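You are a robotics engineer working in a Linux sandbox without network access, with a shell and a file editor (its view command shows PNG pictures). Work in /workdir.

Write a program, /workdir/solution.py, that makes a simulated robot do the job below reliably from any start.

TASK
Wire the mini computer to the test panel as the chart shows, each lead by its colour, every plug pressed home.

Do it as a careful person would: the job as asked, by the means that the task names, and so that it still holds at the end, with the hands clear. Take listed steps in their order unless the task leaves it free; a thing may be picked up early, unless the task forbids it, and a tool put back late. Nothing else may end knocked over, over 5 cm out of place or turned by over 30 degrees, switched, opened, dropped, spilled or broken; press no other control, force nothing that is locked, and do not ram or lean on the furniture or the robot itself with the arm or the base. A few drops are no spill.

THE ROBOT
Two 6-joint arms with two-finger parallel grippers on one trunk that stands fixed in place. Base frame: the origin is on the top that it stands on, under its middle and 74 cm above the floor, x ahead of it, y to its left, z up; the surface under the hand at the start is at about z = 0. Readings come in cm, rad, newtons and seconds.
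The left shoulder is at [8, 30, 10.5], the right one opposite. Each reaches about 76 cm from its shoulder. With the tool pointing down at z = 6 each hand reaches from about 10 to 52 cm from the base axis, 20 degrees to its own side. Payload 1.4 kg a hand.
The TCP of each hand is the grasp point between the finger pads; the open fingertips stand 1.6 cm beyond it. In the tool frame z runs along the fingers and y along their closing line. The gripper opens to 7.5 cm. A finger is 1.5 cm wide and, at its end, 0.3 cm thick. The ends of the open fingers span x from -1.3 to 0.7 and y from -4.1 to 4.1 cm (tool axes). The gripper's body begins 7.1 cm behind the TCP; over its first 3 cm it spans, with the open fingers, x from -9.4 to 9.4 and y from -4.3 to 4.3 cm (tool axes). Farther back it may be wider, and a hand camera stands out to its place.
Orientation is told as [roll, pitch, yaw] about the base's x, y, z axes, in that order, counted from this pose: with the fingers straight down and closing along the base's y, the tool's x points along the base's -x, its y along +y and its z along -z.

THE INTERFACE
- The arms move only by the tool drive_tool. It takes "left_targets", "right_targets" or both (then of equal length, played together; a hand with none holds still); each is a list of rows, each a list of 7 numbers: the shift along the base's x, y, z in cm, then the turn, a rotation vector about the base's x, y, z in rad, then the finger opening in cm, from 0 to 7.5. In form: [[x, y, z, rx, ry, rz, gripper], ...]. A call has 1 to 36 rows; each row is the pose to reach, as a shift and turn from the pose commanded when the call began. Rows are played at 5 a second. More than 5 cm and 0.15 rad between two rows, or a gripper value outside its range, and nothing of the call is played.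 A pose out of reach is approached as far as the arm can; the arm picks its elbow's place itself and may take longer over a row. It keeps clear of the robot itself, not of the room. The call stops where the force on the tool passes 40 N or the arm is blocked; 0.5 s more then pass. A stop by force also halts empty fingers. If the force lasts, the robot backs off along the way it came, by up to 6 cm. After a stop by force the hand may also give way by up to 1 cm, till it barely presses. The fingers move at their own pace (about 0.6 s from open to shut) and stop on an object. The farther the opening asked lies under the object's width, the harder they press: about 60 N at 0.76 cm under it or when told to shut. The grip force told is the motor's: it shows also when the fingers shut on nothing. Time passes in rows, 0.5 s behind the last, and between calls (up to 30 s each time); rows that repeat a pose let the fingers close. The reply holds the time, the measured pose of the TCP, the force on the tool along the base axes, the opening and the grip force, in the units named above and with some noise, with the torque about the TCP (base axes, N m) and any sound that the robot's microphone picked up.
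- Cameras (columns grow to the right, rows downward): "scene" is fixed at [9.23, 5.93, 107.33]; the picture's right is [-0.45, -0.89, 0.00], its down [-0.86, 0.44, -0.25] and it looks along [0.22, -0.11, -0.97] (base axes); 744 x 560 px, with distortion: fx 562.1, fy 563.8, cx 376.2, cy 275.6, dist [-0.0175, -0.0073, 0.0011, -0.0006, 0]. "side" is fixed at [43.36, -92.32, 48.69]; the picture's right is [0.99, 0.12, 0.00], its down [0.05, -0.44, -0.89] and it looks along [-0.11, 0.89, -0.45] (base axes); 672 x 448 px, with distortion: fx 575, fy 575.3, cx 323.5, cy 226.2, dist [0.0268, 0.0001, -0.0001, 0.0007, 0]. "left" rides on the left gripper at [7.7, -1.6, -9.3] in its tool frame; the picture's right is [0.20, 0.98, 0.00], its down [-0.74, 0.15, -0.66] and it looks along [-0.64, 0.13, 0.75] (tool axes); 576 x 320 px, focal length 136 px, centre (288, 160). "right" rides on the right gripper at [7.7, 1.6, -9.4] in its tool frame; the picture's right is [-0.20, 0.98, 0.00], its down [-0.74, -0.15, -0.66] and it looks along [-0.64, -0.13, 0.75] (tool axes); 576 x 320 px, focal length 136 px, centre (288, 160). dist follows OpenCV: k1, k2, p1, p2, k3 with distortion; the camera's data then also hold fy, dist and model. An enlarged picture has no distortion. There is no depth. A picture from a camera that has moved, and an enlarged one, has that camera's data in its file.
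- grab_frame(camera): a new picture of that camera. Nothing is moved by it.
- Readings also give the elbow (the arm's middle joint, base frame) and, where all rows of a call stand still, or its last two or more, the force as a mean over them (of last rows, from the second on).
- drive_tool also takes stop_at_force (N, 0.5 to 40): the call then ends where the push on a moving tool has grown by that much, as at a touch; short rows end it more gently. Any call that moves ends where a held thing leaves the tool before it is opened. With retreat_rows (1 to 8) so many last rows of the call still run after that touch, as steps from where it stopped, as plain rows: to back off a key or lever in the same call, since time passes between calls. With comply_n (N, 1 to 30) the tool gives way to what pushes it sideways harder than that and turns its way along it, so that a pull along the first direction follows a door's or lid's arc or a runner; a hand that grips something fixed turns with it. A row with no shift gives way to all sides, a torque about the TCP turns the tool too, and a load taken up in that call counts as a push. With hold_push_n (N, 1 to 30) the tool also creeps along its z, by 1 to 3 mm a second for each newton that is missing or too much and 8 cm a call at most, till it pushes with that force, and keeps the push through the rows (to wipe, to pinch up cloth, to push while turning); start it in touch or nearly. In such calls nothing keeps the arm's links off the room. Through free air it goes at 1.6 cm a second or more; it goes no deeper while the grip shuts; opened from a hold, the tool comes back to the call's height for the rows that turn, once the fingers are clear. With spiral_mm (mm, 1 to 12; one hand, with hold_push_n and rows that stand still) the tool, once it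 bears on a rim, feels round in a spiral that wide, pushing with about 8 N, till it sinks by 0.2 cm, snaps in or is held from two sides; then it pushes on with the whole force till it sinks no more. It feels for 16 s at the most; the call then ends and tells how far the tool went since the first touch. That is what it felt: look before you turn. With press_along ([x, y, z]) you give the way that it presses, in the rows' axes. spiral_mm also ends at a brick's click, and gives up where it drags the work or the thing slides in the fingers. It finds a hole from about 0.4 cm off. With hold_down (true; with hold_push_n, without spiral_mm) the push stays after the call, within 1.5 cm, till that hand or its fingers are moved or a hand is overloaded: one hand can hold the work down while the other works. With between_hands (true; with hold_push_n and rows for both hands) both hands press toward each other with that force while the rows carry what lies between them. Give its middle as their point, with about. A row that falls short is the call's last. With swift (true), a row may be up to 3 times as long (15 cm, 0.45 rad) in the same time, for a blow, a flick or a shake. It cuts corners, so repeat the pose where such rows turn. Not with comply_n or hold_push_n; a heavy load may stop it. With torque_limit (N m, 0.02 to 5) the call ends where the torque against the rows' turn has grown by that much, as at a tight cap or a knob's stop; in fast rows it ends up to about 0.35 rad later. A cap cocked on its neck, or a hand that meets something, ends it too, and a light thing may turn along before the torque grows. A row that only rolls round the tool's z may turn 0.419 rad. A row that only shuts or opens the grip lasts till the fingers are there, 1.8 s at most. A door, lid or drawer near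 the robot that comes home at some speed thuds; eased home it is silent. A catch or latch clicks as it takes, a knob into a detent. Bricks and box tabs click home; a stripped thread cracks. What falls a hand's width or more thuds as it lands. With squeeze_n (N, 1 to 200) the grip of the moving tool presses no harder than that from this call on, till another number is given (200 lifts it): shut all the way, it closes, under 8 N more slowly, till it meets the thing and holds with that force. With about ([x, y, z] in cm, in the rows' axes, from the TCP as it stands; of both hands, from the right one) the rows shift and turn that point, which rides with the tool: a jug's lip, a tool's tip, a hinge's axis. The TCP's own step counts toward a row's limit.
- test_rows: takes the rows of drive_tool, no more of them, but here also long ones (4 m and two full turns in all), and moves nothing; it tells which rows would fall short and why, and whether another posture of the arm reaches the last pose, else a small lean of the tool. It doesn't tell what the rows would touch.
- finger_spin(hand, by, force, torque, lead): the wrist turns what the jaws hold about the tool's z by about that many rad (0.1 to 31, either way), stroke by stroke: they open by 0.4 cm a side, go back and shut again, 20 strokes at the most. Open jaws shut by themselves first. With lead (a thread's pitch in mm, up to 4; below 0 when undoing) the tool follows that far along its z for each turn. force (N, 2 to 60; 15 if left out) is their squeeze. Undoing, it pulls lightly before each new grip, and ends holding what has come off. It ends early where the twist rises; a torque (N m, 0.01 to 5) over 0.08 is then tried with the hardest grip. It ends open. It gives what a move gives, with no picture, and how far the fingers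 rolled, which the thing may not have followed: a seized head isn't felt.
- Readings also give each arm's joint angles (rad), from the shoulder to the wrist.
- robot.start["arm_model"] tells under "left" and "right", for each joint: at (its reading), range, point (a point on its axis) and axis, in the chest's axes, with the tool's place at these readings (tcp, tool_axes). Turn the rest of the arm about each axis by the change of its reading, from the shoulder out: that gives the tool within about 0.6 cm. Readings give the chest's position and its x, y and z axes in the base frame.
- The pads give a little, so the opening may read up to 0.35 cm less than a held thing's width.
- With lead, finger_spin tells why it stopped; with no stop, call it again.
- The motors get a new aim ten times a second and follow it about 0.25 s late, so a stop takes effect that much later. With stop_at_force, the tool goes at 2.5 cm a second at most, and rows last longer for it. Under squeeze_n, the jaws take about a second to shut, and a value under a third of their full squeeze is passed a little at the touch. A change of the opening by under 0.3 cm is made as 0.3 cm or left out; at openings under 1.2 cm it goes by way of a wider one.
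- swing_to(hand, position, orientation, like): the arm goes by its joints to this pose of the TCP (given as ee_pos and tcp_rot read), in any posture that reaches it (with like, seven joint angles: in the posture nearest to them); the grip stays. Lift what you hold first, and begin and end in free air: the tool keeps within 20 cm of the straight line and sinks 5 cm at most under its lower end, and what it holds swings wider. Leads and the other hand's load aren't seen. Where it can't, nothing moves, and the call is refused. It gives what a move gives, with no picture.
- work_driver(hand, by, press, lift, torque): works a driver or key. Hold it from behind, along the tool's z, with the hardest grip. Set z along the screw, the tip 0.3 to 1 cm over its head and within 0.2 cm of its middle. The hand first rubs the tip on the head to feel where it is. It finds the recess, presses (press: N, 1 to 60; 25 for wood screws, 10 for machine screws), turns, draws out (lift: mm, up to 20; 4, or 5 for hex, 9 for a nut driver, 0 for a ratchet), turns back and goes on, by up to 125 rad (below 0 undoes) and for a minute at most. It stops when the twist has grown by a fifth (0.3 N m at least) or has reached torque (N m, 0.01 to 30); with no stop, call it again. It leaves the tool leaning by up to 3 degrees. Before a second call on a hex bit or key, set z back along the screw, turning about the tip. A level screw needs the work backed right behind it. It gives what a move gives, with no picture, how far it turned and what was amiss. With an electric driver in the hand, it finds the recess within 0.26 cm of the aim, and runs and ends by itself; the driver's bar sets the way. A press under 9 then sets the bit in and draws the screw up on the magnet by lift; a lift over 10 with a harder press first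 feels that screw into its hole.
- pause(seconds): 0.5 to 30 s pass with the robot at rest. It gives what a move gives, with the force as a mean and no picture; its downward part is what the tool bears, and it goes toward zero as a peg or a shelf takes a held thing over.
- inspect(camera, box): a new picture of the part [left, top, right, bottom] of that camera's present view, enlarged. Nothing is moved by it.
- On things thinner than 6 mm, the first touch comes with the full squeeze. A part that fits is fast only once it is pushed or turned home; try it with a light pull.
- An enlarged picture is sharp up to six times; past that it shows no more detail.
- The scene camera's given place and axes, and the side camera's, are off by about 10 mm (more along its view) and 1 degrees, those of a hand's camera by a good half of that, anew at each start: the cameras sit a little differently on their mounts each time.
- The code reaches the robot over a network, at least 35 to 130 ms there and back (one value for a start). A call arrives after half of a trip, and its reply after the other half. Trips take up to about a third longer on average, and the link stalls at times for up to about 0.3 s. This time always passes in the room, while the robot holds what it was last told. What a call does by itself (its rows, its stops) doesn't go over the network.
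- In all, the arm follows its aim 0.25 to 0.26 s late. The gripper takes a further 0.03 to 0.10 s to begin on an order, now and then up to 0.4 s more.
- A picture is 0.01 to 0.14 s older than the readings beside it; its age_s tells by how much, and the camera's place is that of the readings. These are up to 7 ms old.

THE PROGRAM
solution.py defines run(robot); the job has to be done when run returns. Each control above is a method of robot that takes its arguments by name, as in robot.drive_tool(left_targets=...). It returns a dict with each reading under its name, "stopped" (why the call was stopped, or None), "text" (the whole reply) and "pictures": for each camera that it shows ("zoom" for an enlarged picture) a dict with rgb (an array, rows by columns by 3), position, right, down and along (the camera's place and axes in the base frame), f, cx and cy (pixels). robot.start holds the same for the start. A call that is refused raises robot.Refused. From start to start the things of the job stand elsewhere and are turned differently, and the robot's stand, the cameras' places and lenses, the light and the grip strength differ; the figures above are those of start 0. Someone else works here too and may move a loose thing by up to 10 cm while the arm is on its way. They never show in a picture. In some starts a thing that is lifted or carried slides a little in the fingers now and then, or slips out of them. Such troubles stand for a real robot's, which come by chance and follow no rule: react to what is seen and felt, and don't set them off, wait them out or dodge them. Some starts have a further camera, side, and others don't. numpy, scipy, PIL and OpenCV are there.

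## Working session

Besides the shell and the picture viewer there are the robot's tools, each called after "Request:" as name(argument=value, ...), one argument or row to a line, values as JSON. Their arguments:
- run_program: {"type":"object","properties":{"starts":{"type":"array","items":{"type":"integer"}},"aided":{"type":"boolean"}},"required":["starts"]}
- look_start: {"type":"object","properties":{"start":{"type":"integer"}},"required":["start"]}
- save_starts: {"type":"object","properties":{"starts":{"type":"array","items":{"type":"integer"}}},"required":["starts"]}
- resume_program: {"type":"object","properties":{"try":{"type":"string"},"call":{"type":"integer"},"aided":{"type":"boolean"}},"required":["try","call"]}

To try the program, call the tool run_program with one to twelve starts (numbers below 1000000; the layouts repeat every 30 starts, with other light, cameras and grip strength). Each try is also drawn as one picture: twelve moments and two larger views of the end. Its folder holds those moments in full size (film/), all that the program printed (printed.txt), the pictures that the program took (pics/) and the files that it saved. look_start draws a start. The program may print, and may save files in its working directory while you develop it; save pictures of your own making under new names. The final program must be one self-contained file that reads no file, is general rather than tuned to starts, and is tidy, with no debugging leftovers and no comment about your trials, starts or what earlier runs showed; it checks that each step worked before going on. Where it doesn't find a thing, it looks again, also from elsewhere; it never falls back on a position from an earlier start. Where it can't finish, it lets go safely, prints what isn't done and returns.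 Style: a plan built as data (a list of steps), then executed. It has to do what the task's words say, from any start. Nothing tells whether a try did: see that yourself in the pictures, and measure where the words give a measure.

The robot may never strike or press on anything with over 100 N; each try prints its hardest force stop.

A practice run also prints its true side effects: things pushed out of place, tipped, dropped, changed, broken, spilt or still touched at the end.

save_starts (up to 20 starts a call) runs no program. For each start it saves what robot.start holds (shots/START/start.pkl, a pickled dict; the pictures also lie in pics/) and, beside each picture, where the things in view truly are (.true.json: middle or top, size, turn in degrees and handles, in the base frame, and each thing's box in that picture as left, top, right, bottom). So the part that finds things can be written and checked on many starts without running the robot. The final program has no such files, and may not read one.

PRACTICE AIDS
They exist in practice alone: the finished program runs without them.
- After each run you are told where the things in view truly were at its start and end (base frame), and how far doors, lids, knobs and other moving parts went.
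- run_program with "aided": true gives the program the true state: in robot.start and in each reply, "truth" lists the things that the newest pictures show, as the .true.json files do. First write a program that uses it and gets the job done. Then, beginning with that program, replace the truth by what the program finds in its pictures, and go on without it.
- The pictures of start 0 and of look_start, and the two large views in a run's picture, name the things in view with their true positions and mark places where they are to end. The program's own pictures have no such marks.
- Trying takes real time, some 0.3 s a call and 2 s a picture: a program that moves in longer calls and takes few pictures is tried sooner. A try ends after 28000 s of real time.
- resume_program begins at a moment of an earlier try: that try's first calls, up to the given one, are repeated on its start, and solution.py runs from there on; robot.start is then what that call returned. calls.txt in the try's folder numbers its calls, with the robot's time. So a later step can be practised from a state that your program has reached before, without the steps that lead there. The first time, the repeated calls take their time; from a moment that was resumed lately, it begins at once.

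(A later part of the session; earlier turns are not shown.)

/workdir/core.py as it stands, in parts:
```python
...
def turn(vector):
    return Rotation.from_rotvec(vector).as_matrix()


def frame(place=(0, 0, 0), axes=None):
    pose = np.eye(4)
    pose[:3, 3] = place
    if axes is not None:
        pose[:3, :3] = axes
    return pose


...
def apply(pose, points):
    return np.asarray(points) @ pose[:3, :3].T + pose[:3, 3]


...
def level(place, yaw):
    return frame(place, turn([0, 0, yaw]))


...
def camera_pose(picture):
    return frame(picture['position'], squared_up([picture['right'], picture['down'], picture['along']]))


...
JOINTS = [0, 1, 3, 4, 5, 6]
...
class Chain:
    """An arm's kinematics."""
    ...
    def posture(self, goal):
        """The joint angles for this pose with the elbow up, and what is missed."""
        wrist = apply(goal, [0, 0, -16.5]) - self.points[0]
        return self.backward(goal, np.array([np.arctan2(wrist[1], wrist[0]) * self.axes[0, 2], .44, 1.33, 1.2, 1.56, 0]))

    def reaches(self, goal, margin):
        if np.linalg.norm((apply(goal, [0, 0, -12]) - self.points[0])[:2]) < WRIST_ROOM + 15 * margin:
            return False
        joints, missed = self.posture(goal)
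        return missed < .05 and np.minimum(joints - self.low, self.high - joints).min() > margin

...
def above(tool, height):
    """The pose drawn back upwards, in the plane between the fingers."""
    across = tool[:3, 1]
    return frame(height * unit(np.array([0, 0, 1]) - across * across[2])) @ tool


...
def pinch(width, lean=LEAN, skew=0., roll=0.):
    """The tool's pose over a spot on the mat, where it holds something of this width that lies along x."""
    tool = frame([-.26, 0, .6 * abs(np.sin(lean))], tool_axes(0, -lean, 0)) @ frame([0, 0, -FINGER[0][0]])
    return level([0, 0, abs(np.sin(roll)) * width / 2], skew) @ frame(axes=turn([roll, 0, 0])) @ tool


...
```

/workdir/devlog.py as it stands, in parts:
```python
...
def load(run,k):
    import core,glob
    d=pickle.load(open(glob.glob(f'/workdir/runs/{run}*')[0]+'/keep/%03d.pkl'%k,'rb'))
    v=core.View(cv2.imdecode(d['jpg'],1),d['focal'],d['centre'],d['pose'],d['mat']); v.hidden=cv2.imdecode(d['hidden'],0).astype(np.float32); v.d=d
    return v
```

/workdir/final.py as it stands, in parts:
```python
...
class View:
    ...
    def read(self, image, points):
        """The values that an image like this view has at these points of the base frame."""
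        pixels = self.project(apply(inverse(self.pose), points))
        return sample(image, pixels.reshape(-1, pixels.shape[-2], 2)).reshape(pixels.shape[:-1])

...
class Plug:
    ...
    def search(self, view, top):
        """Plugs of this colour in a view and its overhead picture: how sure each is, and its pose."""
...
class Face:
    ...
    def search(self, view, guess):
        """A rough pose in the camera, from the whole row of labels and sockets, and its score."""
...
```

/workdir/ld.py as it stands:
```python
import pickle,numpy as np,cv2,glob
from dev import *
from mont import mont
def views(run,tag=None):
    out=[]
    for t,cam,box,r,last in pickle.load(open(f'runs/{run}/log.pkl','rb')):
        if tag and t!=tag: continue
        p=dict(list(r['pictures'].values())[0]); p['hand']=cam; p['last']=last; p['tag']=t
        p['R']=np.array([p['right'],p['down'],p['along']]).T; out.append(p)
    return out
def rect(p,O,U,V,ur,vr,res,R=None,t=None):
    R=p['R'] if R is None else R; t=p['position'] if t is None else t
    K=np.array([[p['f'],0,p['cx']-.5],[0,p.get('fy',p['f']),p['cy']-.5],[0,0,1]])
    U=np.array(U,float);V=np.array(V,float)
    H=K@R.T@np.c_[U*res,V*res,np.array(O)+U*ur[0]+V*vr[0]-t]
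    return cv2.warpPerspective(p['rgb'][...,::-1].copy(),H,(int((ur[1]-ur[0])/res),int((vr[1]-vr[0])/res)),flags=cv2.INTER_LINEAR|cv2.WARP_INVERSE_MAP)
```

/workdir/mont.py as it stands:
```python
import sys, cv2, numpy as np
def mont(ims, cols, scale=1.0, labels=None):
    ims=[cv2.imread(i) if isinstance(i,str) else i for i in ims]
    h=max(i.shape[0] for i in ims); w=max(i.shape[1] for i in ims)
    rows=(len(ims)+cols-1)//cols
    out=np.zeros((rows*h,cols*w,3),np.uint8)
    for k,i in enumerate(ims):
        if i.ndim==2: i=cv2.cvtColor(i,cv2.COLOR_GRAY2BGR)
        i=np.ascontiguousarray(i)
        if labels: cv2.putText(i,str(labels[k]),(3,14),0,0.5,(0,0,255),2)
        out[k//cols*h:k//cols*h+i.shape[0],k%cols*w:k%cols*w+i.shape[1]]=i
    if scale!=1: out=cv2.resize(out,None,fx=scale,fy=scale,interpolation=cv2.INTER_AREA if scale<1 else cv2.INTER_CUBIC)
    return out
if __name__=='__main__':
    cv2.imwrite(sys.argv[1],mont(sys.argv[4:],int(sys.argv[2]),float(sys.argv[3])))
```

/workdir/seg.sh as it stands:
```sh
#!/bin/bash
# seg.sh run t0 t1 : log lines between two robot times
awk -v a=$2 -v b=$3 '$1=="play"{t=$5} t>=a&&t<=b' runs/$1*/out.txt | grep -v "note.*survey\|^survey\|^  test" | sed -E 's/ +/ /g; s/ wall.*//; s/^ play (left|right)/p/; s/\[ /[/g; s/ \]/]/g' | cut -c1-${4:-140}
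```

View /workdir/v/a.png

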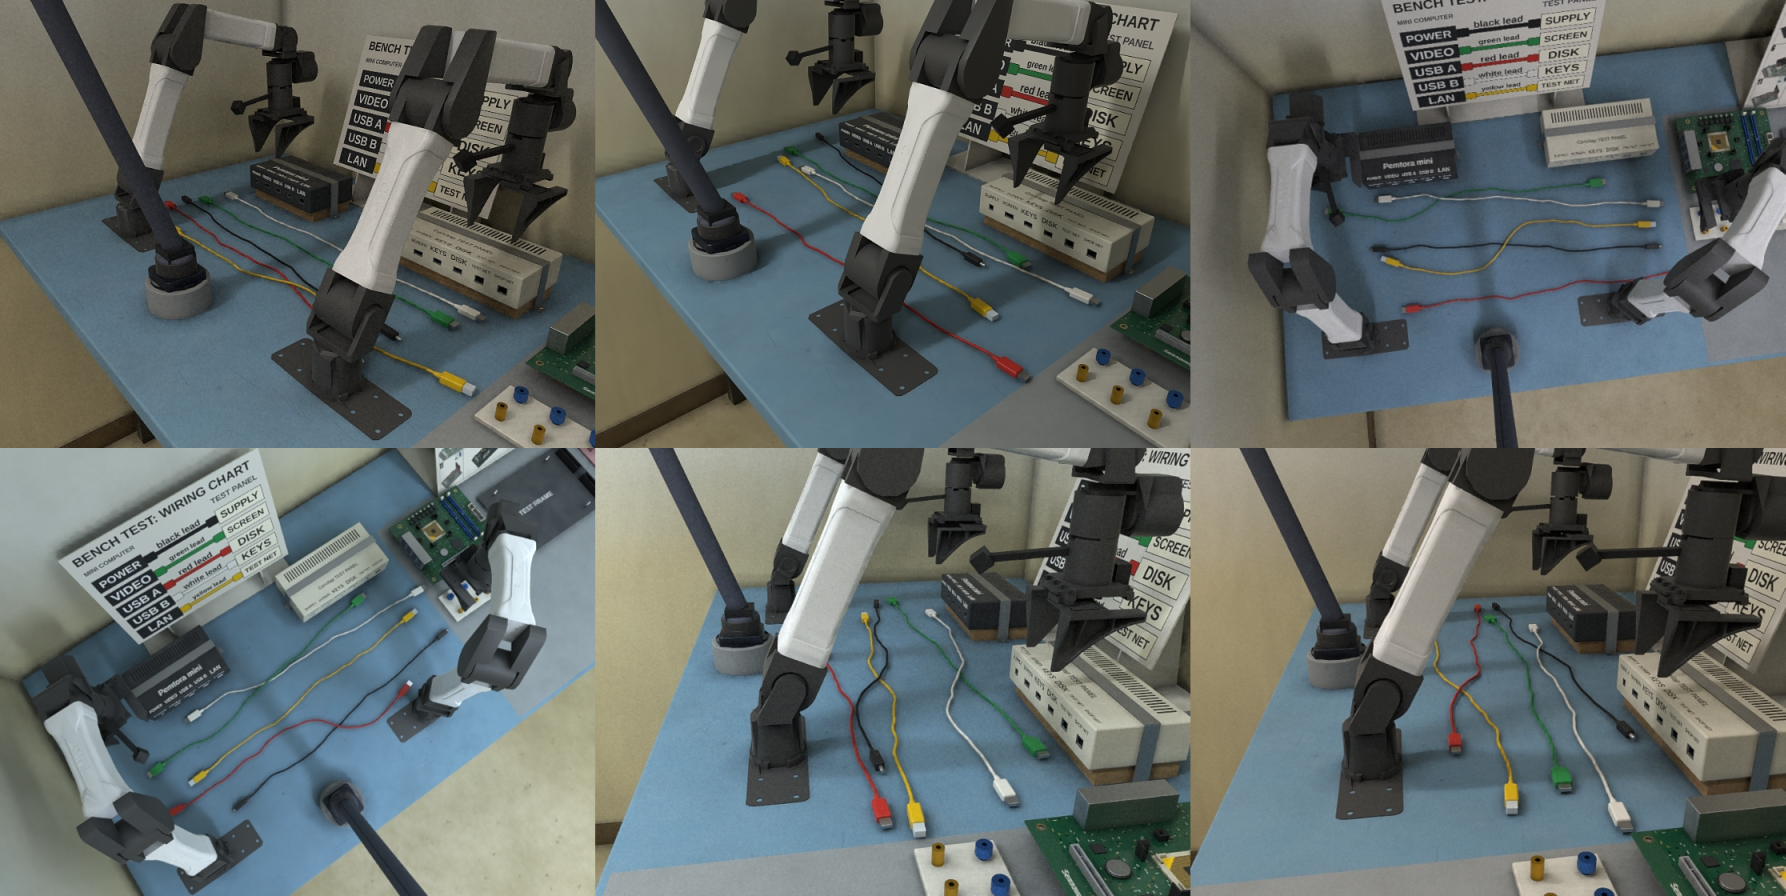

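```bash
cd /workdir; python3 -c "
import json
d=json.load(open('shots/10/pics/000_scene.true.json'))
for t in (d if isinstance(d,list) else d['things'])[:40]: print(str(t)[:260])
"; cat reach.py | head -30; cat t5.py; python3 sm.py 024_start38; python3 sm.py 024_start41
```

```text
{'name': 'black test lead', 'centre': [20.4, 4.9, 0.3], 'corners': [[19.0, -25.0, 0.6], [21.9, 34.8, 0.6], [21.9, 34.8, 0.6], [19.0, -25.0, 0.6]], 'top_z': 0.7, 'box': [239, 253, 397, 364]}
{'name': 'black lead plug', 'centre': [22.0, 37.2, 0.6], 'size': [1.2, 1.2, 5.1], 'yaw': -3.0, 'tilt': 90, 'foot_top_z': [0.0, 1.2], 'box': [226, 244, 241, 255]}
{'name': 'black lead plug', 'centre': [18.9, -27.4, 0.6], 'size': [1.2, 1.2, 5.1], 'yaw': 177.0, 'tilt': 90, 'foot_top_z': [0.0, 1.2], 'box': [475, 404, 503, 427]}
{'name': 'green test lead', 'centre': [26.5, 1.9, 0.3], 'corners': [[27.5, -28.0, 0.6], [27.5, -28.0, 0.6], [25.5, 31.8, 0.6], [25.5, 31.8, 0.6]], 'top_z': 0.6, 'box': [265, 253, 535, 391]}
{'name': 'green lead plug', 'centre': [25.4, 34.3, 0.6], 'size': [2.0, 1.1, 5.1], 'yaw': 2.0, 'tilt': 90, 'foot_top_z': [0.0, 1.1], 'box': [247, 244, 266, 256]}
{'name': 'green lead plug', 'centre': [27.6, -30.4, 0.6], 'size': [2.0, 1.1, 5.1], 'yaw': -178.0, 'tilt': 90, 'foot_top_z': [0.0, 1.1], 'box': [534, 388, 574, 412]}
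{'name': 'red test lead', 'centre': [16.4, 4.6, 0.2], 'corners': [[12.3, -24.9, 0.5], [17.5, 34.4, 0.5], [17.5, 34.4, 0.5], [12.3, -24.9, 0.5]], 'top_z': 0.5, 'box': [218, 260, 391, 387]}
{'name': 'red lead plug', 'centre': [17.7, 36.9, 0.5], 'size': [1.6, 1.0, 5.3], 'yaw': -4.0, 'tilt': 90, 'foot_top_z': [0.0, 1.0], 'box': [204, 250, 221, 263]}
{'name': 'red lead plug', 'centre': [11.5, -27.3, 0.5], 'size': [1.6, 1.0, 5.3], 'yaw': 161.0, 'tilt': 90, 'foot_top_z': [0.0, 1.0]}
{'name': 'white test lead', 'centre': [31.9, 0.4, 0.2], 'corners': [[32.3, -29.5, 0.5], [32.3, -29.5, 0.5], [31.6, 30.3, 0.5], [31.6, 30.3, 0.5]], 'top_z': 0.5, 'box': [297, 248, 568, 383]}
{'name': 'white lead plug', 'centre': [31.6, 32.9, 0.5], 'size': [1.6, 1.0, 5.3], 'yaw': 1.0, 'tilt': 90, 'foot_top_z': [0.0, 1.0], 'box': [280, 239, 298, 250]}
{'name': 'white lead plug', 'centre': [32.3, -32.0, 0.5], 'size': [1.6, 1.0, 5.3], 'yaw': -179.0, 'tilt': 90, 'foot_top_z': [0.0, 1.0], 'box': [567, 380, 608, 403]}
{'name': 'yellow test lead', 'centre': [14.9, -8.0, 0.3], 'corners': [[16.6, -37.4, 0.6], [16.6, -37.4, 0.6], [12.0, 21.5, 0.6], [12.0, 21.5, 0.6]], 'top_z': 0.7, 'box': [226, 291, 543, 468]}
{'name': 'yellow lead plug', 'centre': [11.8, 24.1, 0.6], 'size': [1.4, 1.2, 5.4], 'yaw': 4.0, 'tilt': 90, 'foot_top_z': [0.0, 1.2], 'box': [219, 282, 229, 295]}
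{'name': 'yellow lead plug', 'centre': [17.0, -40.0, 0.6], 'size': [1.4, 1.2, 5.4], 'yaw': -170.0, 'tilt': 90, 'foot_top_z': [0.0, 1.2], 'box': [541, 464, 595, 495]}
{'name': 'new mainboard', 'centre': [34.5, -56.5, 4.2], 'size': [22.9, 19.1, 3.4], 'yaw': -90.0, 'tilt': 0, 'foot_top_z': [2.5, 5.9], 'box': [656, 377, 753, 506]}
from ld import *; import json
st=pickle.load(open('shots/0/start.pkl','rb')); K={h:Kin(st,h) for h in('left','right')}
def feas(h,P,yaw,pit):
    R=rpy(0,-pit,yaw); p=np.array([P[0],P[1],0.1])-R@[.6,0,1.6]
    w=p-R[:,2]*16.5; az=np.arctan2(w[1]-(30 if h=='left' else -30),w[0]-6); q=K[h].at.copy(); q[0]=az*K[h].ax[0,2]; q[5]=0
    q,e=K[h].ik(p,R,q); m=np.minimum(q-K[h].lim[:,0],K[h].lim[:,1]-q)
    return e<.05 and m.min()>.06,q
def plugs(s):
    th={}
    for f in glob.glob(f'shots/{s}/pics/*.true.json'):
        for t in json.load(open(f))['things']:
            if 'plug' in t['name']: th[(t['name'].split()[0],'left' if t['centre'][1]>0 else 'right')]=t
    return th
if __name__=='__main__':
    for h,sg in(('left',1),):
      for name,yaw,pit in (('p25 y90',90,25),('p25 y70',70,25),('p25 y45',45,25),('p0 y90',90,0),('rev p0',-90,0)):
        print(name)
        for y in range(50,5,-4): print('%3d'%y,''.join('#' if feas(h,(x,y*sg),np.radians(yaw*sg),np.radians(pit))[0] else ('o' if feas('right',(x,y),np.radians(yaw),np.radians(pit))[0] else '.') for x in range(10,46,2)))
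    for off in (0,15,25):
        n={'left':0,'right':0}
        for s in range(30):
            for (c,h),t in plugs(s).items():
                yaw=(t['yaw']+90+180)%360-180; yaw-=np.sign(yaw)*off
                n[h]+=feas(h,t['centre'],np.radians(yaw),np.radians(25))[0]
        print(off,n)
import pickle,numpy as np,sys,time
from core import *
from reach import plugs
class R:
    def __init__(s,st): s.start=st
for s in range(30):
    st=pickle.load(open(f'shots/{s}/start.pkl','rb')); TH=plugs(s); out=[]
    for name,face,y in (('left',COMPUTER,15),('right',PANEL,-30)):
        H=Hand(R(st),name,face,{}); H.device=level([40.5,y-6*(s==20),4.55],0); H.admits=lambda *a:True
        for c,plug in PLUGS.items():
            t=TH.get((c,name)); o=TH.get((c,'right' if name=='left' else 'left'))
            if not t or not o: continue
            pose=level(t['centre'],np.radians(t['yaw']+90))@frame([1.2,0,0]); po=level(o['centre'],np.radians(o['yaw']+90))@frame([1.2,0,0])
            spot=pose@underside(plug)
            if H.choose(spot,plug.width,[pinch(plug.width,LEAN,k) for k in (0,.15,-.15,.3,-.3,.45,-.45)]) is not None: continue
            a,b=apply(pose,[-4.2,0,0]),apply(po,[-4.2,0,0]); L=np.linalg.norm(b-a); u=np.linspace(0,1,int(L))[:,None]
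            P=(2*u**3-3*u**2+1)*a+(u**3-2*u**2+u)*(-pose[:3,0])*L*.6+(-2*u**3+3*u**2)*b+(u**3-u**2)*po[:3,0]*L*.6
            spots=[spot]+[level([*P[i,:2],0],np.arctan2(*(P[i-1]-P[i+1])[1::-1])) for i in range(2,24)]
            ways = sorted((1.5 * abs(lean) + 4 * abs(skew) + 6 * abs(roll), lean, skew + flip, roll) for flip in (0, np.pi)
                      for lean in (0, .23, -.23, .46, -.46) for skew in (0, .3, -.3) for roll in (0, .18, -.18, .32, -.32))
            opts=sorted(((i>0)+.25*i+w[0],i,w) for i in range(len(spots)) for w in ways if i==0 or w[3]==0)
            for cost,i,w in opts:
                wd=CORD if i else plug.width
                if H.choose(spots[i],wd,[pinch(wd,*w[1:])]) is not None: break
            else: i=-1
            out.append(f"{c[0]}{name[0]}({t['centre'][0]:.0f},{t['centre'][1]:.0f}) i{i} {w[1]:.1f},{w[2]:.1f},{w[3]:.1f}".replace('0.0','0').replace('0.','.'))
    print(s,' | '.join(out))
S2 
33 L red(room): 
33 L yellow(room): 
33 L black(room): 
33 L white(room): 
33 L green(room): 
33 L white: | grip -0.12 n5 | DONE 
71 L green: | grip -0.05 n10 | DONE 
117 L black: | grip -0.04 n16 | felt -0.341 | DONE 
164 L yellow: | S2 0.82(18.4 24.6)83 | SHIFT i0 r1.9 n23 | grip -0.11 n25 | bed(26 17)34 r2.8 | S1 0.62(25.5 17.5)29 | grip -0.11 n28 | DONE 
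234 L red: | S2 0.88(16.8 42.6)83 | SHIFT i0 r2.7 n34 | STOP row 7 (left hand): the arm was blocked (forearm on somethin | grip -0.12 n36 | !! stopped in row 4 (left hand): the arm was blocked; t n36 | bed(25 36)92 r7.3 
261 L red: | S1 0.88(25.3 38.3)68 | grip -0.12 n39 | DONE | S2 0.89(12.1 -23.3)-90 
315 R red(room): 
315 R black(room): 
315 R yellow(room): 
315 R white(room): 
315 R green(room): | SHIFT i0 r2.2 n51 | grip 0.02 n53 | bed(26 -30)-77 r1.1 | S2 0.78(25.6 -31.3)-83 
347 R white: | grip -0.12 n58 | DONE 
387 R green: | grip -0.05 n63 | DONE 
425 R black: | grip -0.04 n68 | DONE 
465 R red: | S2 0.89(12.1 -23.2)-90 | SHIFT i3 r6.4 n74 | grip -0.34 n76 | bed(27 -30)-77 r2.9 | S1 0.84(28.0 -28.8)-53 | grip -0.12 n79 | DONE 
533 R yellow: | grip -0.11 n84 | DONE
S2 
35 L red(room): 
35 L black(room): 
35 L yellow(room): 
35 L green(room): 
35 L white(room): | SHIFT i0 r2.2 n4 | grip 0.0 n6 | bed(23 17)49 r3.9 | S2 0.86(21.8 17.0)68 
64 L white: | grip -0.12 n10 | DONE 
135 L black: | S2 0.78(14.3 18.6)89 | SHIFT i0 r2.0 n20 | HIGH 0.391 | grip -0.05 n23 | bed(21 19)49 r4.6 | S2 0.68(19.1 17.7)59 | grip -0.05 n27 | felt -0.218 | DONE 
224 L green: | grip -0.05 n33 | DONE 
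263 L yellow: | grip -0.12 n38 | !! the plug sits askew in the fingers n39 | bed(22 13)34 r2.9 
290 L yellow: | S3 0.70(20.8 15.3)59 | grip -0.12 n44 | DONE 
335 L red: | S2 0.83(11.1 19.3)89 | SHIFT i1 r6.2 n50 | STOP unreach | !! the pose is out of reach n52 
350 L red: | S2 0.86(11.1 19.2)89 | SHIFT i3 r8.1 n55 | grip -0.31 n57 | bed(21 19)49 r4.8 | S2 0.86(21.6 16.3)45 | grip -0.12 n61 | DONE | S2 0.85(10.8 -39.3)-98 
438 R red(room): 
438 R black(room): 
438 R green(room): 
438 R yellow(room): 
438 R white(room): | SHIFT i0 r4.0 n73 | grip -0.04 n75 | STOP row 5 (right hand): the held thing left the tool; the comma | !! stopped in row 5 (right hand): the held thing left t n75 
458 R white(room): | S2 0.79(34.9 -45.5)-90 
468 R green: | grip -0.05 n80 | DONE 
511 R white: | grip -0.12 n85 | DONE 
554 R black: | S2 0.81(14.7 -32.3)-96 | SHIFT i6 r0.2 n91 | grip -0.31 n93 | bed(25 -36)-92 r4.2 | S1 0.79(25.6 -33.2)-96 | grip -0.05 n96 | felt 0.3 | DONE 
635 R red: | S2 0.84(10.8 -39.3)-98 | SHIFT i16 r5.4 n103 | grip -0.31 n105 | bed(28 -36)-77 r3.8 | S2 0.87(18.9 -28.1)-126 | SHIFT i0 r2.1 n108 | STOP unreach | !! the pose is out of reach n110 
682 R red: | S2 0.74(18.9 -28.0)-126 | SHIFT i2 r1.8 n113 | grip -0.35 n115 | bed(28 -13)-49 r2.7 | S2 0.83(26.6 -14.4)-45 | grip -0.12 n119 | DONE 
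756 R yellow: | grip -0.12 n124 | DONE
```

```bash
cd /workdir; grep -n "forearm\|on something\|itself" runs/02[2-4]*/out.txt | cut -c1-260; ./seg.sh 024_start38 236 262 170; grep -n "face " runs/024_start38/out.txt runs/024_start46/out.txt | grep -v note | head -8 | cut -c1-160
```

```text
runs/024_start38/out.txt:234:STOP stopped in row 7 (left hand): the arm was blocked (forearm on something outside); the commanded pose is now the measured one
runs/024_start46/out.txt:303:STOP stopped in row 16 (left hand): the arm was blocked (forearm on something outside); the commanded pose is now the measured one
runs/024_start46/out.txt:304:SETBACK stopped in row 16 (left hand): the arm was blocked (forearm on something outside); the commanded pose is now the measured one
p 7 t 236.5 at [31.4 28.44 13.12] err [0.22 0.22 0.12 0.93 -1.87 0.87] F [-3.5, -0.3, -2.5] gap 7.5
p 5 t 238.2 at [20.9 28.62 12.25] err [0.9 0.4 0.25 0.51 -1.88 -0.18] F [1.4, 1.0, 1.4] gap 7.5
 note 34 trace keep 36
SHIFT red 0 2.682
p 16 t 242.7 at [18.56 41.87 6.8] err [0.73 -0.16 0.66 1.02 -0.53 -0.62] F [0.4, 0.0, 0.8] gap 2.93
 note 35 plug red 0.96 keep 37
lying 0.891 [16.65 41.83 0.56] [1.4 1.83 84.72]
grasp [0. 0. 0.]
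p 13 t 244.9 at [16.77 40.54 4.02] err [-0.02 -0.52 0.28 0.43 1.6 0.31] F [1.2, -0.4, -0.5] gap 2.93
STOP stopped in row 7 (left hand): the arm was blocked (forearm on something outside); the commanded pose is now the measured one
p 11 t 247.7 at [16.61 40.35 3.94] err [-0.18 -0.71 0.2 -0.47 0.37 -1.17] F [-0.4, -5.0, 1.6] gap 2.93
p 11 t 250.5 at [16.48 40.4 3.95] err [-0.34 -1.4 0.47 -1.27 0.94 -1.78] F [1.4, -5.8, 1.8] gap 2.93
 note 36 plug red 0.94 keep 38
lying 0.833 [16.89 41.82 0.44] [1.48 0.44 84.73]
p 13 t 252.2 at [16.97 41.34 2.19] err [-0.03 -0.72 1.1 0.7 -0.58 -1.03] F [-1.5, -1.4, -1.2] gap 2.93
STOP stopped in row 6 (left hand): the arm was blocked; the commanded pose is now the measured one
p 4 t 253.9 at [16.84 41.15 2.23] err [-0.13 -0.19 0.04 -0.41 0.5 -0.22] F [-1.1, -2.2, 0.1] gap 1.48
grip -0.12 [0.23 0.03 -0.69]
p 5 t 255.1 at [16.63 40.84 5.78] err [-0.4 -0.49 -2.3 -1.97 1.61 -0.12] F [1.6, 0.7, 1.4] gap 1.48
STOP stopped in row 4 (left hand): the arm was blocked; the commanded pose is now the measured one
SETBACK stopped in row 4 (left hand): the arm was blocked; the commanded pose is now the measured one
p 3 t 256.3 at [16.48 40.58 5.18] err [-0.15 -0.26 -0.6 -0.54 0.39 -0.12] F [0.3, -1.1, 0.9] gap 1.48
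bed [24.72 36.45 0.5] 91.673 7.251
p 9 t 258.8 at [24.43 35.77 2.42] err [-0.33 -0.01 -0.41 -0.18 0.4 -0.86] F [0.4, 0.5, 1.6] gap 1.48
laid 1.48
p 4 t 260.4 at [24.41 35.71 2.26] err [-0.35 -0.07 -0.57 -0.24 0.51 -0.63] F [0.8, 0.6, 1.0] gap 2.79
p 4 t 261.7 at [24.56 35.71 9.07] err [-0.34 -0.07 -1.43 -0.53 1.01 -0.47] F [-0.1, 0.2, -2.5] gap 2.79
STEP left plug the red lead into USB A 261.7
runs/024_start38/out.txt:9:face 21 [35.7  20.65  4.33  0.02  0.01 -0.03] [35.68 20.44  4.55  0.    0.    0.  ]
runs/024_start38/out.txt:20:face 34 [ 35.59 -25.6    4.26  -0.03  -0.01  -0.  ] [ 35.51 -25.23   4.55   0.     0.     0.  ]
runs/024_start38/out.txt:295:face 21 [35.61 20.61  4.29  0.03  0.01 -0.03] [35.62 20.28  4.55  0.    0.   -0.  ]
runs/024_start38/out.txt:560:face 34 [ 35.53 -25.5    4.2   -0.03  -0.    -0.  ] [ 35.51 -25.07   4.55   0.     0.    -0.  ]
runs/024_start38/out.txt:576:face 21 [35.65 20.55  4.31  0.03  0.01 -0.03] [35.65 20.27  4.55  0.    0.   -0.  ]
runs/024_start46/out.txt:9:face 21 [40.53 14.98  4.51  0.02 -0.01 -0.05] [40.45 15.14  4.55  0.    0.    0.  ]
runs/024_start46/out.txt:20:face 34 [ 40.35 -29.83   3.95   0.04   0.01  -0.04] [ 40.47 -29.97   4.55   0.     0.     0.  ]
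runs/024_start46/out.txt:372:face 21 [40.34 14.91  4.45  0.02 -0.01 -0.06] [40.33 15.03  4.55  0.    0.    0.  ]
```

```bash
cd /workdir; python3 - <<'E'
from devlog import *
for k in (37,38):
    v=load('024_start38',k); r=v.d['reply']; print(r['left_joint angles'],r['left_elbow'],r['left_ee_pos'],r['left_tcp_rot'])
E
sed -n 292,312p runs/024_start46/out.txt | sed -E 's/ +/ /g; s/ wall.*//' | cut -c1-170; ls runs/024_start38/film; grep -n "" runs/024_start38/calls.txt | sed -n 1,3p | cut -c1-300; python3 - <<'E'
import pickle
st=pickle.load(open('/workdir/shots/0/start.pkl','rb')); print(st['arm_model']['left'])
E
```

```text
[-0.773, -0.136, 0.0, 2.189, 1.182, 1.717, 0.675] [4.89, 28.89, 36.69] [18.56, 41.87, 6.8] [0.173, -0.019, 1.44]
[-0.932, -0.222, 0.0, 2.381, 1.047, 1.571, 0.531] [3.69, 26.9, 36.3] [16.48, 40.4, 3.95] [0.033, 0.054, 1.463]
 play left 4 t 316.1 at [37.64 6.9 5.54] err [ 0.43 0.28 0.06 0.44 -0.91 0.45] F [0.1, 0.2, -0.2] gap 2.64
 play left 3 t 317.2 at [35.85 6.72 11.25] err [ 0.64 0.1 -0.23 -0.22 -0.88 -0.17] F [0.3, 1.4, -1.4] gap 2.64
STEP left plug the red lead into USB A 317.2
 play left 8 t 319.4 at [33.4 25.81 12.33] err [ 0.4 0.24 -0.67 1.08 0.12 0.91] F [-0.2, -0.5, -2.2] gap 7.5
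 note 44 survey keep 46
 play left 5 t 321.1 at [21.01 25.93 12.27] err [ 1.01 0.36 0.27 0.68 -1.71 -0.21] F [1.6, 1.1, 1.4] gap 7.5
 note 45 survey keep 47
survey 2 red 0.83 (20.5 32.7) 81
 note 46 trace keep 47
SHIFT red 0 2.44
 play left 16 t 325.6 at [21.41 32.18 10.42] err [ 0.87 -0.74 4.22 3.83 -2.39 -5.03] F [-1.6, -2.2, -0.9] gap 2.92
STOP stopped in row 16 (left hand): the arm was blocked (forearm on something outside); the commanded pose is now the measured one
SETBACK stopped in row 16 (left hand): the arm was blocked (forearm on something outside); the commanded pose is now the measured one
STEP left plug the red lead into USB A 325.6
 play left 13 t 328.8 at [32.5 25.72 13.18] err [-0.5 0.15 0.18 -0.8 0.28 0.69] F [-3.6, 0.2, -1.7] gap 7.5
 note 47 survey keep 48
 play left 5 t 330.6 at [20.37 25.92 12.22] err [ 0.37 0.35 0.22 0.11 -0.8 -0.81] F [2.7, 0.4, 0.2] gap 7.5
 note 48 survey keep 49
survey 2 red 0.71 (20.5 32.6) 81
 note 49 trace keep 49
SHIFT red 3 8.833
00_0s.png
01_26s.png
02_58s.png
03_82s.png
04_108s.png
05_137s.png
06_183s.png
07_233s.png
08_295s.png
09_367s.png
10_480s.png
11_584s.png
1:1 3.8 s drive_tool
2:2 5.2 s drive_tool
3:3 5.2 s inspect
{'at': [0.0103, 0.4393, 0.0, 1.33308, 1.38195, 1.5584, 0.01292], 'range': [[-2.58309, 3.01942], [-1.53589, 2.05949], [0.0, 0.0], [0.03491, 3.05433], [-1.53589, 1.53589], [0.03491, 3.10669], [-2.05949, 2.05949]], 'point': [[6.0, 30.0, -4.09], [8.0, 29.98, 0.0], [8.0, 29.98, 0.0], [19.23, 29.86, 23.9], [44.43, 29.6, 24.87], [48.29, 29.57, 17.42], [44.29, 29.57, 13.94]], 'axis': [[0.0, 0.0, -1.0], [0.0102, 0.9999, 0.0], [0.0, 0.0, 0.0], [0.0102, 0.9999, 0.0], [0.0102, 0.9999, 0.0], [0.9999, -0.0102, -0.0127], [0.0128, 0.0122, 0.9998]], 'slides': [False, False, False, False, False, False, False], 'tcp': [39.72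, 29.39, 0.9], 'tool_axes': [[-0.9999, -0.0027, 0.0128], [-0.0029, 0.9999, -0.0122], [-0.0128, -0.0122, -0.9998]]}
```

```bash
cd /workdir; python3 mont.py v/a.png 3 0.85 runs/024_start38/film/07_233s.png runs/024_start38/film/00_0s.png shots/8/pics/000_scene.png; ls shots/8/pics shots/16/pics | tr '\n' ' '; python3 - <<'E'
import json,glob
for s in (8,16):
    names={}
    for f in glob.glob(f'/workdir/shots/{s}/pics/*.true.json'):
        for t in json.load(open(f))['things']:
            if 'lead' not in t['name']: names[t['name']]=(t['centre'],t.get('size'),t.get('yaw'))
    print(s,names)
E
```

```text
shots/16/pics: 000_left.json 000_left.png 000_left.true.json 000_right.json 000_right.png 000_right.true.json 000_scene.json 000_scene.png 000_scene.true.json 000_side.json 000_side.png 000_side.true.json  shots/8/pics: 000_left.json 000_left.png 000_left.true.json 000_right.json 000_right.png 000_right.true.json 000_scene.json 000_scene.png 000_scene.true.json 000_side.json 000_side.png 000_side.true.json 8 {'new mainboard': ([34.5, -56.5, 4.2], [22.9, 19.1, 3.4], -90.0)}
16 {'spacer': ([20.8, -52.3, 1.7], [1.2, 1.2, 1.8], -90.0)}
```

View /workdir/v/a.png

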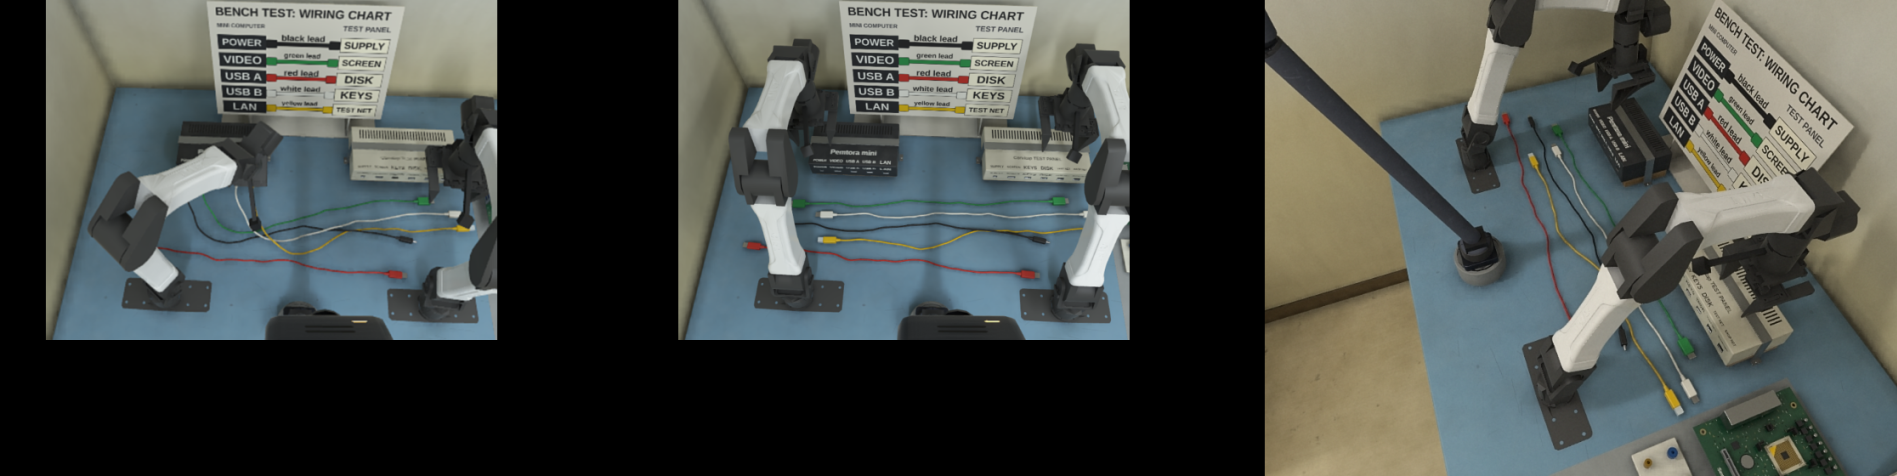

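```bash
cd /workdir; python3 - <<'E'
import pickle,numpy as np
from core import *
from devlog import load
st=pickle.load(open('shots/8/start.pkl','rb')); p=st['pictures']['scene']
cam=camera_pose(p)
for px in ((138,143),(230,112),(322,80)):
    r=cam[:3,:3]@np.array([(px[0]-p['cx'])/p['f'],(px[1]-p['cy'])/p['f'],1]); print((cam[:3,3]-r*cam[2,3]/r[2]).round(1))
ch=Chain(st,'left')
def pts(j):
    link=np.eye(4);out=[]
    for point,axis,a in zip(ch.points,ch.axes,j-ch.home):
        out.append(apply(link,point)); s=turn(axis*a); link=link@frame(point-s@point,s)
    return np.array(out)
r=load('024_start38',38).d['reply']; print(pts(np.array(r['left_joint angles'])[JOINTS]).round(1))
spot=level([20.5,32.6,0],np.radians(81))
for lean in (0,-.23,-.46):
  for flip in (0,np.pi):
    g=above(spot@pinch(1.6,lean,flip),8); j,m=ch.posture(g); print(lean,flip,j.round(2),m.round(2),ch.reaches(spot@pinch(1.6,lean,flip),.1),pts(j)[3:].round(1).tolist())
E
python3 mont.py v/a.png 1 1.3 shots/8/pics/000_scene.png
```

```text
[-13.3  54.2   0. ]
[ 8.3 57.7  0. ]
[32.3 62.   0. ]
[[ 6.  30.   6.4]
 [ 7.2 31.6 10.5]
 [ 3.7 26.9 36.2]
 [17.9 46.  27.6]
 [19.9 48.8 20. ]
 [17.5 45.4 16.7]]
0 0 [-0.42 -0.42  2.27  1.29  1.57  1.  ] 0.0 False [[21.1, 36.7, 33.6], [24.8, 38.3, 26.2], [21.1, 36.7, 22.7]]
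0 3.141592653589793 [ 0.11 -0.53  2.33  1.34  1.57 -1.62] 0.0 False [[19.9, 28.5, 33.6], [23.8, 28.1, 26.2], [19.9, 28.5, 22.7]]
-0.23 0 [-0.6  -0.26  2.22  1.34  1.4   0.8 ] 0.0 False [[22.7, 41.3, 32.2], [25.0, 42.9, 24.3], [21.6, 39.9, 21.4]]
-0.23 3.141592653589793 [ 0.39 -0.49  2.36  1.33  1.79 -1.33] 0.0 False [[19.6, 24.4, 32.3], [22.9, 23.0, 24.7], [19.4, 25.3, 21.4]]
-0.46 0 [-0.72 -0.07  2.17  1.4   1.28  0.64] 0.0 True [[24.3, 46.0, 29.6], [25.1, 46.7, 21.2], [22.1, 42.7, 19.5]]
-0.46 3.141592653589793 [ 0.62 -0.37  2.39  1.34  1.98 -1.06] 0.0 False [[20.0, 20.0, 29.9], [21.8, 18.7, 21.8], [18.9, 22.5, 19.5]]
```

View /workdir/v/a.png

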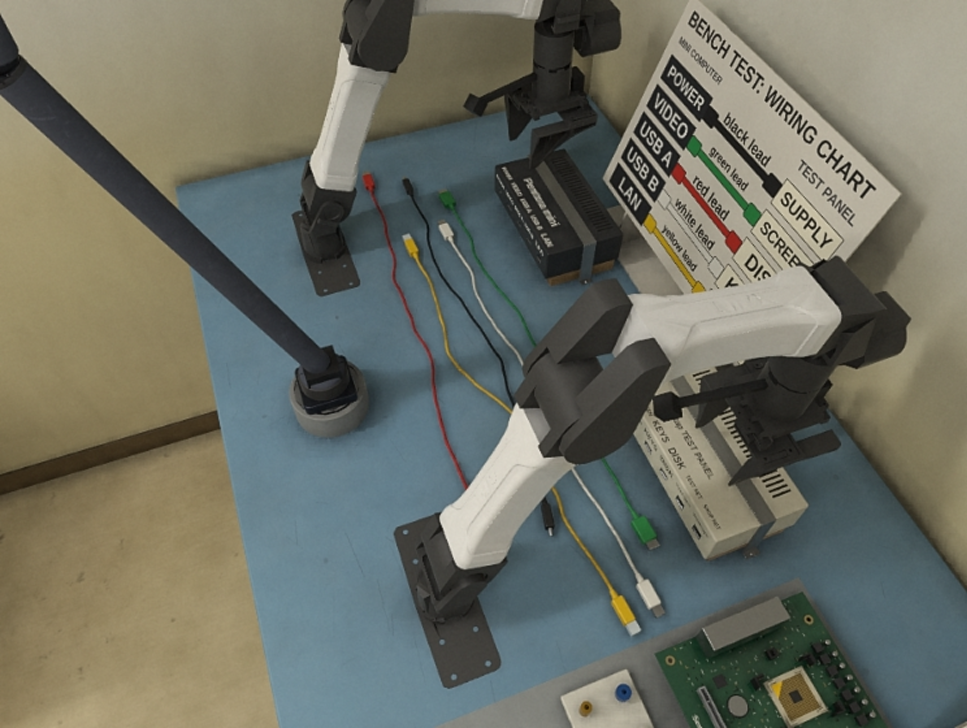

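```bash
cd /workdir; python3 - <<'E'
import glob,re,numpy as np
rows=[]
for f in sorted(glob.glob('runs/02[2-4]*/out.txt')):
    L=open(f).read().split('\n'); col=None
    for i,l in enumerate(L):
        m=re.search(r'STEP (\w+) .*(black|green|red|white|yellow)',l)
        if m: col=m[1][0]+m[2]
        if l.startswith('held'):
            n=list(map(float,re.findall(r'-?\d+\.?\d*',l))); ask='askew' in ' '.join(L[i+1:i+2])
            rows.append((f[5:16],col,n,ask))
for r in rows:
    if r[3] or abs(r[2][5])>7 or abs(r[2][1])>.3: print(r)
for c in ('black','green','red','white','yellow'):
    a=np.array([r[2] for r in rows if r[1][1:]==c]); print(c,len(a),a.mean(0).round(2),a.std(0).round(2))
g=[]
for f in sorted(glob.glob('runs/02[2-4]*/out.txt')):
    for l in open(f):
        if l.startswith('grip'): g.append(list(map(float,re.findall(r'-?\d+\.?\d*',l))))
g=np.array(g); print(len(g),np.percentile(np.abs(g[:,1:]),[50,80,90,95,99],0).round(2),np.percentile(g[:,3],[1,5,50,95,99]))
E
```

```text
('022_start18', 'rblack', [0.623, -0.39, -0.03, 0.15, 0.12, 0.89, 0.64], False)
('022_start4/', 'lwhite', [0.626, 0.31, 0.03, -0.03, 0.08, -0.31, 0.82], False)
('022_start4/', 'lblack', [0.846, 0.41, -0.03, 0.13, 0.2, -1.6, -0.03], False)
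('022_start4/', 'lblack', [0.476, -1.16, 0.04, 0.11, -1.41, 13.38, 1.48], False)
('022_start4/', 'lblack', [0.641, 0.58, -0.03, 0.02, 0.7, -2.78, 0.6], False)
('022_start4/', 'lblack', [0.46, -1.26, 0.06, 0.24, -2.12, 13.55, 2.03], False)
('022_start4/', 'lblack', [0.283, -0.71, -0.03, 0.58, -0.17, 1.29, -3.14], False)
('022_start4/', 'lblack', [0.49, -0.47, 0.05, 0.47, 0.09, -2.84, 2.14], True)
('022_start4/', 'lblack', [0.618, -0.25, 0.06, 0.36, 0.69, -4.12, 1.0], True)
('022_start4/', 'lblack', [0.585, -1.26, 0.06, 0.18, -0.6, 12.33, 1.97], True)
('022_start4/', 'lblack', [0.329, -0.56, -0.1, 0.57, -0.26, -0.57, -4.4], False)
('022_start4/', 'lblack', [0.38, -0.45, -0.07, 0.42, -0.02, -4.96, -3.18], True)
('022_start9/', 'lblack', [0.511, -0.46, 0.01, 0.35, -0.06, -1.67, 1.01], True)
('022_start9/', 'lblack', [0.674, -0.2, -0.02, 0.08, 0.5, -0.52, -0.56], True)
('023_start34', 'lblack', [0.732, -0.33, 0.02, 0.2, 0.17, -0.98, 1.0], False)
('023_start48', 'lred', [0.636, 0.32, -0.0, 0.05, -5.74, 0.79, -0.1], False)
('023_start48', 'rred', [0.887, 0.36, 0.02, 0.01, -0.53, -0.23, 0.55], False)
('023_start50', 'lgreen', [0.713, 0.35, -0.04, -0.13, 0.07, -0.44, -0.28], False)
('023_start50', 'rblack', [0.773, -0.46, -0.02, 0.25, -0.37, -2.05, -0.74], True)
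('023_start50', 'rblack', [0.758, -0.34, 0.0, 0.15, -0.36, 1.11, 0.06], False)
('024_start41', 'lyellow', [0.536, 0.06, 0.0, 0.37, 0.74, -15.72, 0.51], True)
('024_start42', 'lwhite', [0.72, 0.36, 0.04, -0.02, 0.08, 1.29, 1.4], False)
('024_start42', 'lgreen', [0.794, 0.42, -0.01, -0.12, -0.23, -0.87, 0.06], False)
('024_start42', 'lyellow', [0.618, 0.0, -0.02, 0.07, 0.59, -9.62, 0.15], True)
('024_start42', 'lred', [0.692, 0.31, 0.02, -0.02, -0.06, -0.23, 0.48], False)
('024_start44', 'lgreen', [0.971, 0.36, 0.01, -0.03, 0.85, -0.53, 0.62], False)
('024_start44', 'rgreen', [0.899, 0.33, 0.07, -0.11, 1.49, -0.82, 1.28], False)
('024_start46', 'lblack', [1.0, 0.31, -0.02, -0.03, -0.12, 3.36, -0.7], False)
('024_start46', 'rblack', [0.866, 0.33, 0.05, -1.11, 0.63, 17.91, 0.87], True)
black 58 [ 0.64 -0.12 -0.    0.09 -0.05  0.7  -0.02] [0.25 0.36 0.03 0.23 0.47 4.1  1.3 ]
green 26 [ 0.86  0.14  0.   -0.04  0.49 -0.9   0.01] [0.05 0.16 0.03 0.09 0.64 1.24 0.7 ]
red 24 [ 0.81  0.13  0.   -0.03 -0.15 -0.39  0.1 ] [0.09 0.12 0.01 0.09 1.31 0.73 0.36]
white 27 [ 0.64  0.1   0.   -0.01  0.07 -0.21  0.07] [0.1  0.11 0.02 0.06 0.54 0.76 0.53]
yellow 30 [ 0.72  0.07 -0.01 -0.    0.13 -1.11  0.01] [0.1  0.1  0.01 0.09 0.78 3.34 0.46]
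324 [[0.08 0.13 0.12]
 [0.18 0.29 0.36]
 [0.29 0.46 0.51]
 [0.37 0.63 0.74]
 [0.53 1.15 1.41]] [-1.407  -0.737  -0.09    0.1285  0.2654]
```

```bash
cd /workdir; python3 sm.py 024_start40 0 620 | cut -c1-420; grep -n "note.*trace" runs/024_start40/out.txt | head -20 | tr '\n' ' '
```

```text
S2 
34 L yellow(room): 
34 L red(room): 
34 L black(room): 
34 L green(room): 
34 L white(room): | SHIFT i0 r4.9 n4 | grip -0.11 n6 | bed(27 32)77 r0.9 | S2 0.80(27.8 33.2)81 
65 L white: | grip -0.12 n11 | DONE 
104 L red: | S2 0.87(17.6 37.3)83 | SHIFT i0 r2.5 n17 | !! stopped in row 13 (left hand): the arm was blocked;  n17 
113 L red: | S2 0.74(17.6 37.4)83 | SHIFT i12 r3.5 n20 | grip -0.34 n22 | bed(27 34)77 r1.0 | S2 0.82(20.9 28.5)126 | SHIFT i1 r1.6 n26 | grip -0.32 n28 | bed(27 26)77 r0.9 | S1 0.88(29.4 28.4)51 | grip -0.12 n31 | DONE 
212 L green: | grip -0.06 n36 | DONE 
253 L black: | grip -0.05 n41 | DONE 
301 L yellow: | S2 0.56(10.7 23.5)68 | !! the lead is out of reach n48 
304 L yellow: | S7 0.84(11.2 23.7)68 | SHIFT i3 r3.6 n56 | STOP unreach | !! the pose is out of reach n56 
323 L yellow: | S2 0.64(10.7 23.5)68 | !! the lead is out of reach n59 
330 L yellow: | S2 0.65(10.6 23.4)68 | !! the lead is out of reach n62 
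337 L yellow: | S2 0.65(10.7 23.5)68 | !! the lead is out of reach n70 
343 L yellow: | S2 0.64(10.6 23.3)68 | !! the lead is out of reach n73 
347 L yellow: | S2 0.65(10.6 23.3)68 | !! the lead is out of reach n76 
351 L yellow: | S2 0.64(10.6 23.4)68 | !! the lead is out of reach n79 
357 L yellow: | S2 0.65(10.6 23.3)68 | !! the lead is out of reach n87 
363 L yellow: | S2 0.66(10.6 23.4)68 | !! the lead is out of reach n90 
366 L yellow: | S2 0.65(10.6 23.4)68 | !! the lead is out of reach n93 
371 L yellow: | S2 0.64(10.7 23.4)68 | !! the lead is out of reach n96 
377 L yellow: | S2 0.64(10.6 23.3)68 | !! the lead is out of reach n104 
383 L yellow: | S2 0.66(10.7 23.4)68 | !! the lead is out of reach n107 
386 L yellow: | S2 0.65(10.6 23.3)68 | !! the lead is out of reach n110 
391 L yellow: | S2 0.64(10.6 23.4)68 | !! the lead is out of reach n113 | S2 0.75(17.5 -40.1)-83 
406 R red(room): 
406 R yellow(room): 
406 R black(room): 
406 R green(room): 
406 R white(room): | SHIFT i0 r3.5 n121 | grip -0.03 n123 | bed(26 -30)-77 r1.2 | S2 0.80(26.5 -30.7)-83 
437 R white: | grip -1.6 n128 | STOP unreach | grip -1.6 n128 | !! the fingers did not close on the lead alone n128 
462 R white: | S2 0.73(25.2 -31.0)-90 | SHIFT i1 r1.9 n132 | grip -0.38 n134 | !! the fingers did not close on the lead alone n134 
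490 R white: | S2 0.73(25.4 -31.0)-90 | SHIFT i3 r1.9 n138 | grip -0.36 n140 | bed(24 -23)-63 r2.3 | S1 0.87(24.8 -23.2)-59 | STOP row 6 (right hand): the force on the tool passed its limit  | grip -0.11 n143 | DONE 
561 R green: | grip -1.95 n148 | grip -1.95 n148 | !! the fingers did not close on the lead alone n148 
586 R green: | S2 0.69(27.7 -30.2)-90 | SHIFT i1 r4.0 n152 | grip -0.54 n154
35:  note 4 trace keep 7 101:  note 17 trace keep 19 112:  note 20 trace keep 21 139:  note 26 trace keep 26 282:  note 48 trace keep 47 300:  note 56 trace keep 54 315:  note 59 trace keep 56 332:  note 62 trace keep 58 353:  note 70 trace keep 61 371:  note 73 trace keep 63 379:  note 76 trace keep 65 387:  note 79 trace keep 67 408:  note 87 trace keep 70 416:  note 90 trace keep 72 434:  note 93 trace keep 74 442:  note 96 trace keep 76 463:  note 104 trace keep 79 471:  note 107 trace keep 81 489:  note 110 trace keep 83 497:  note 113 trace keep 85 
```

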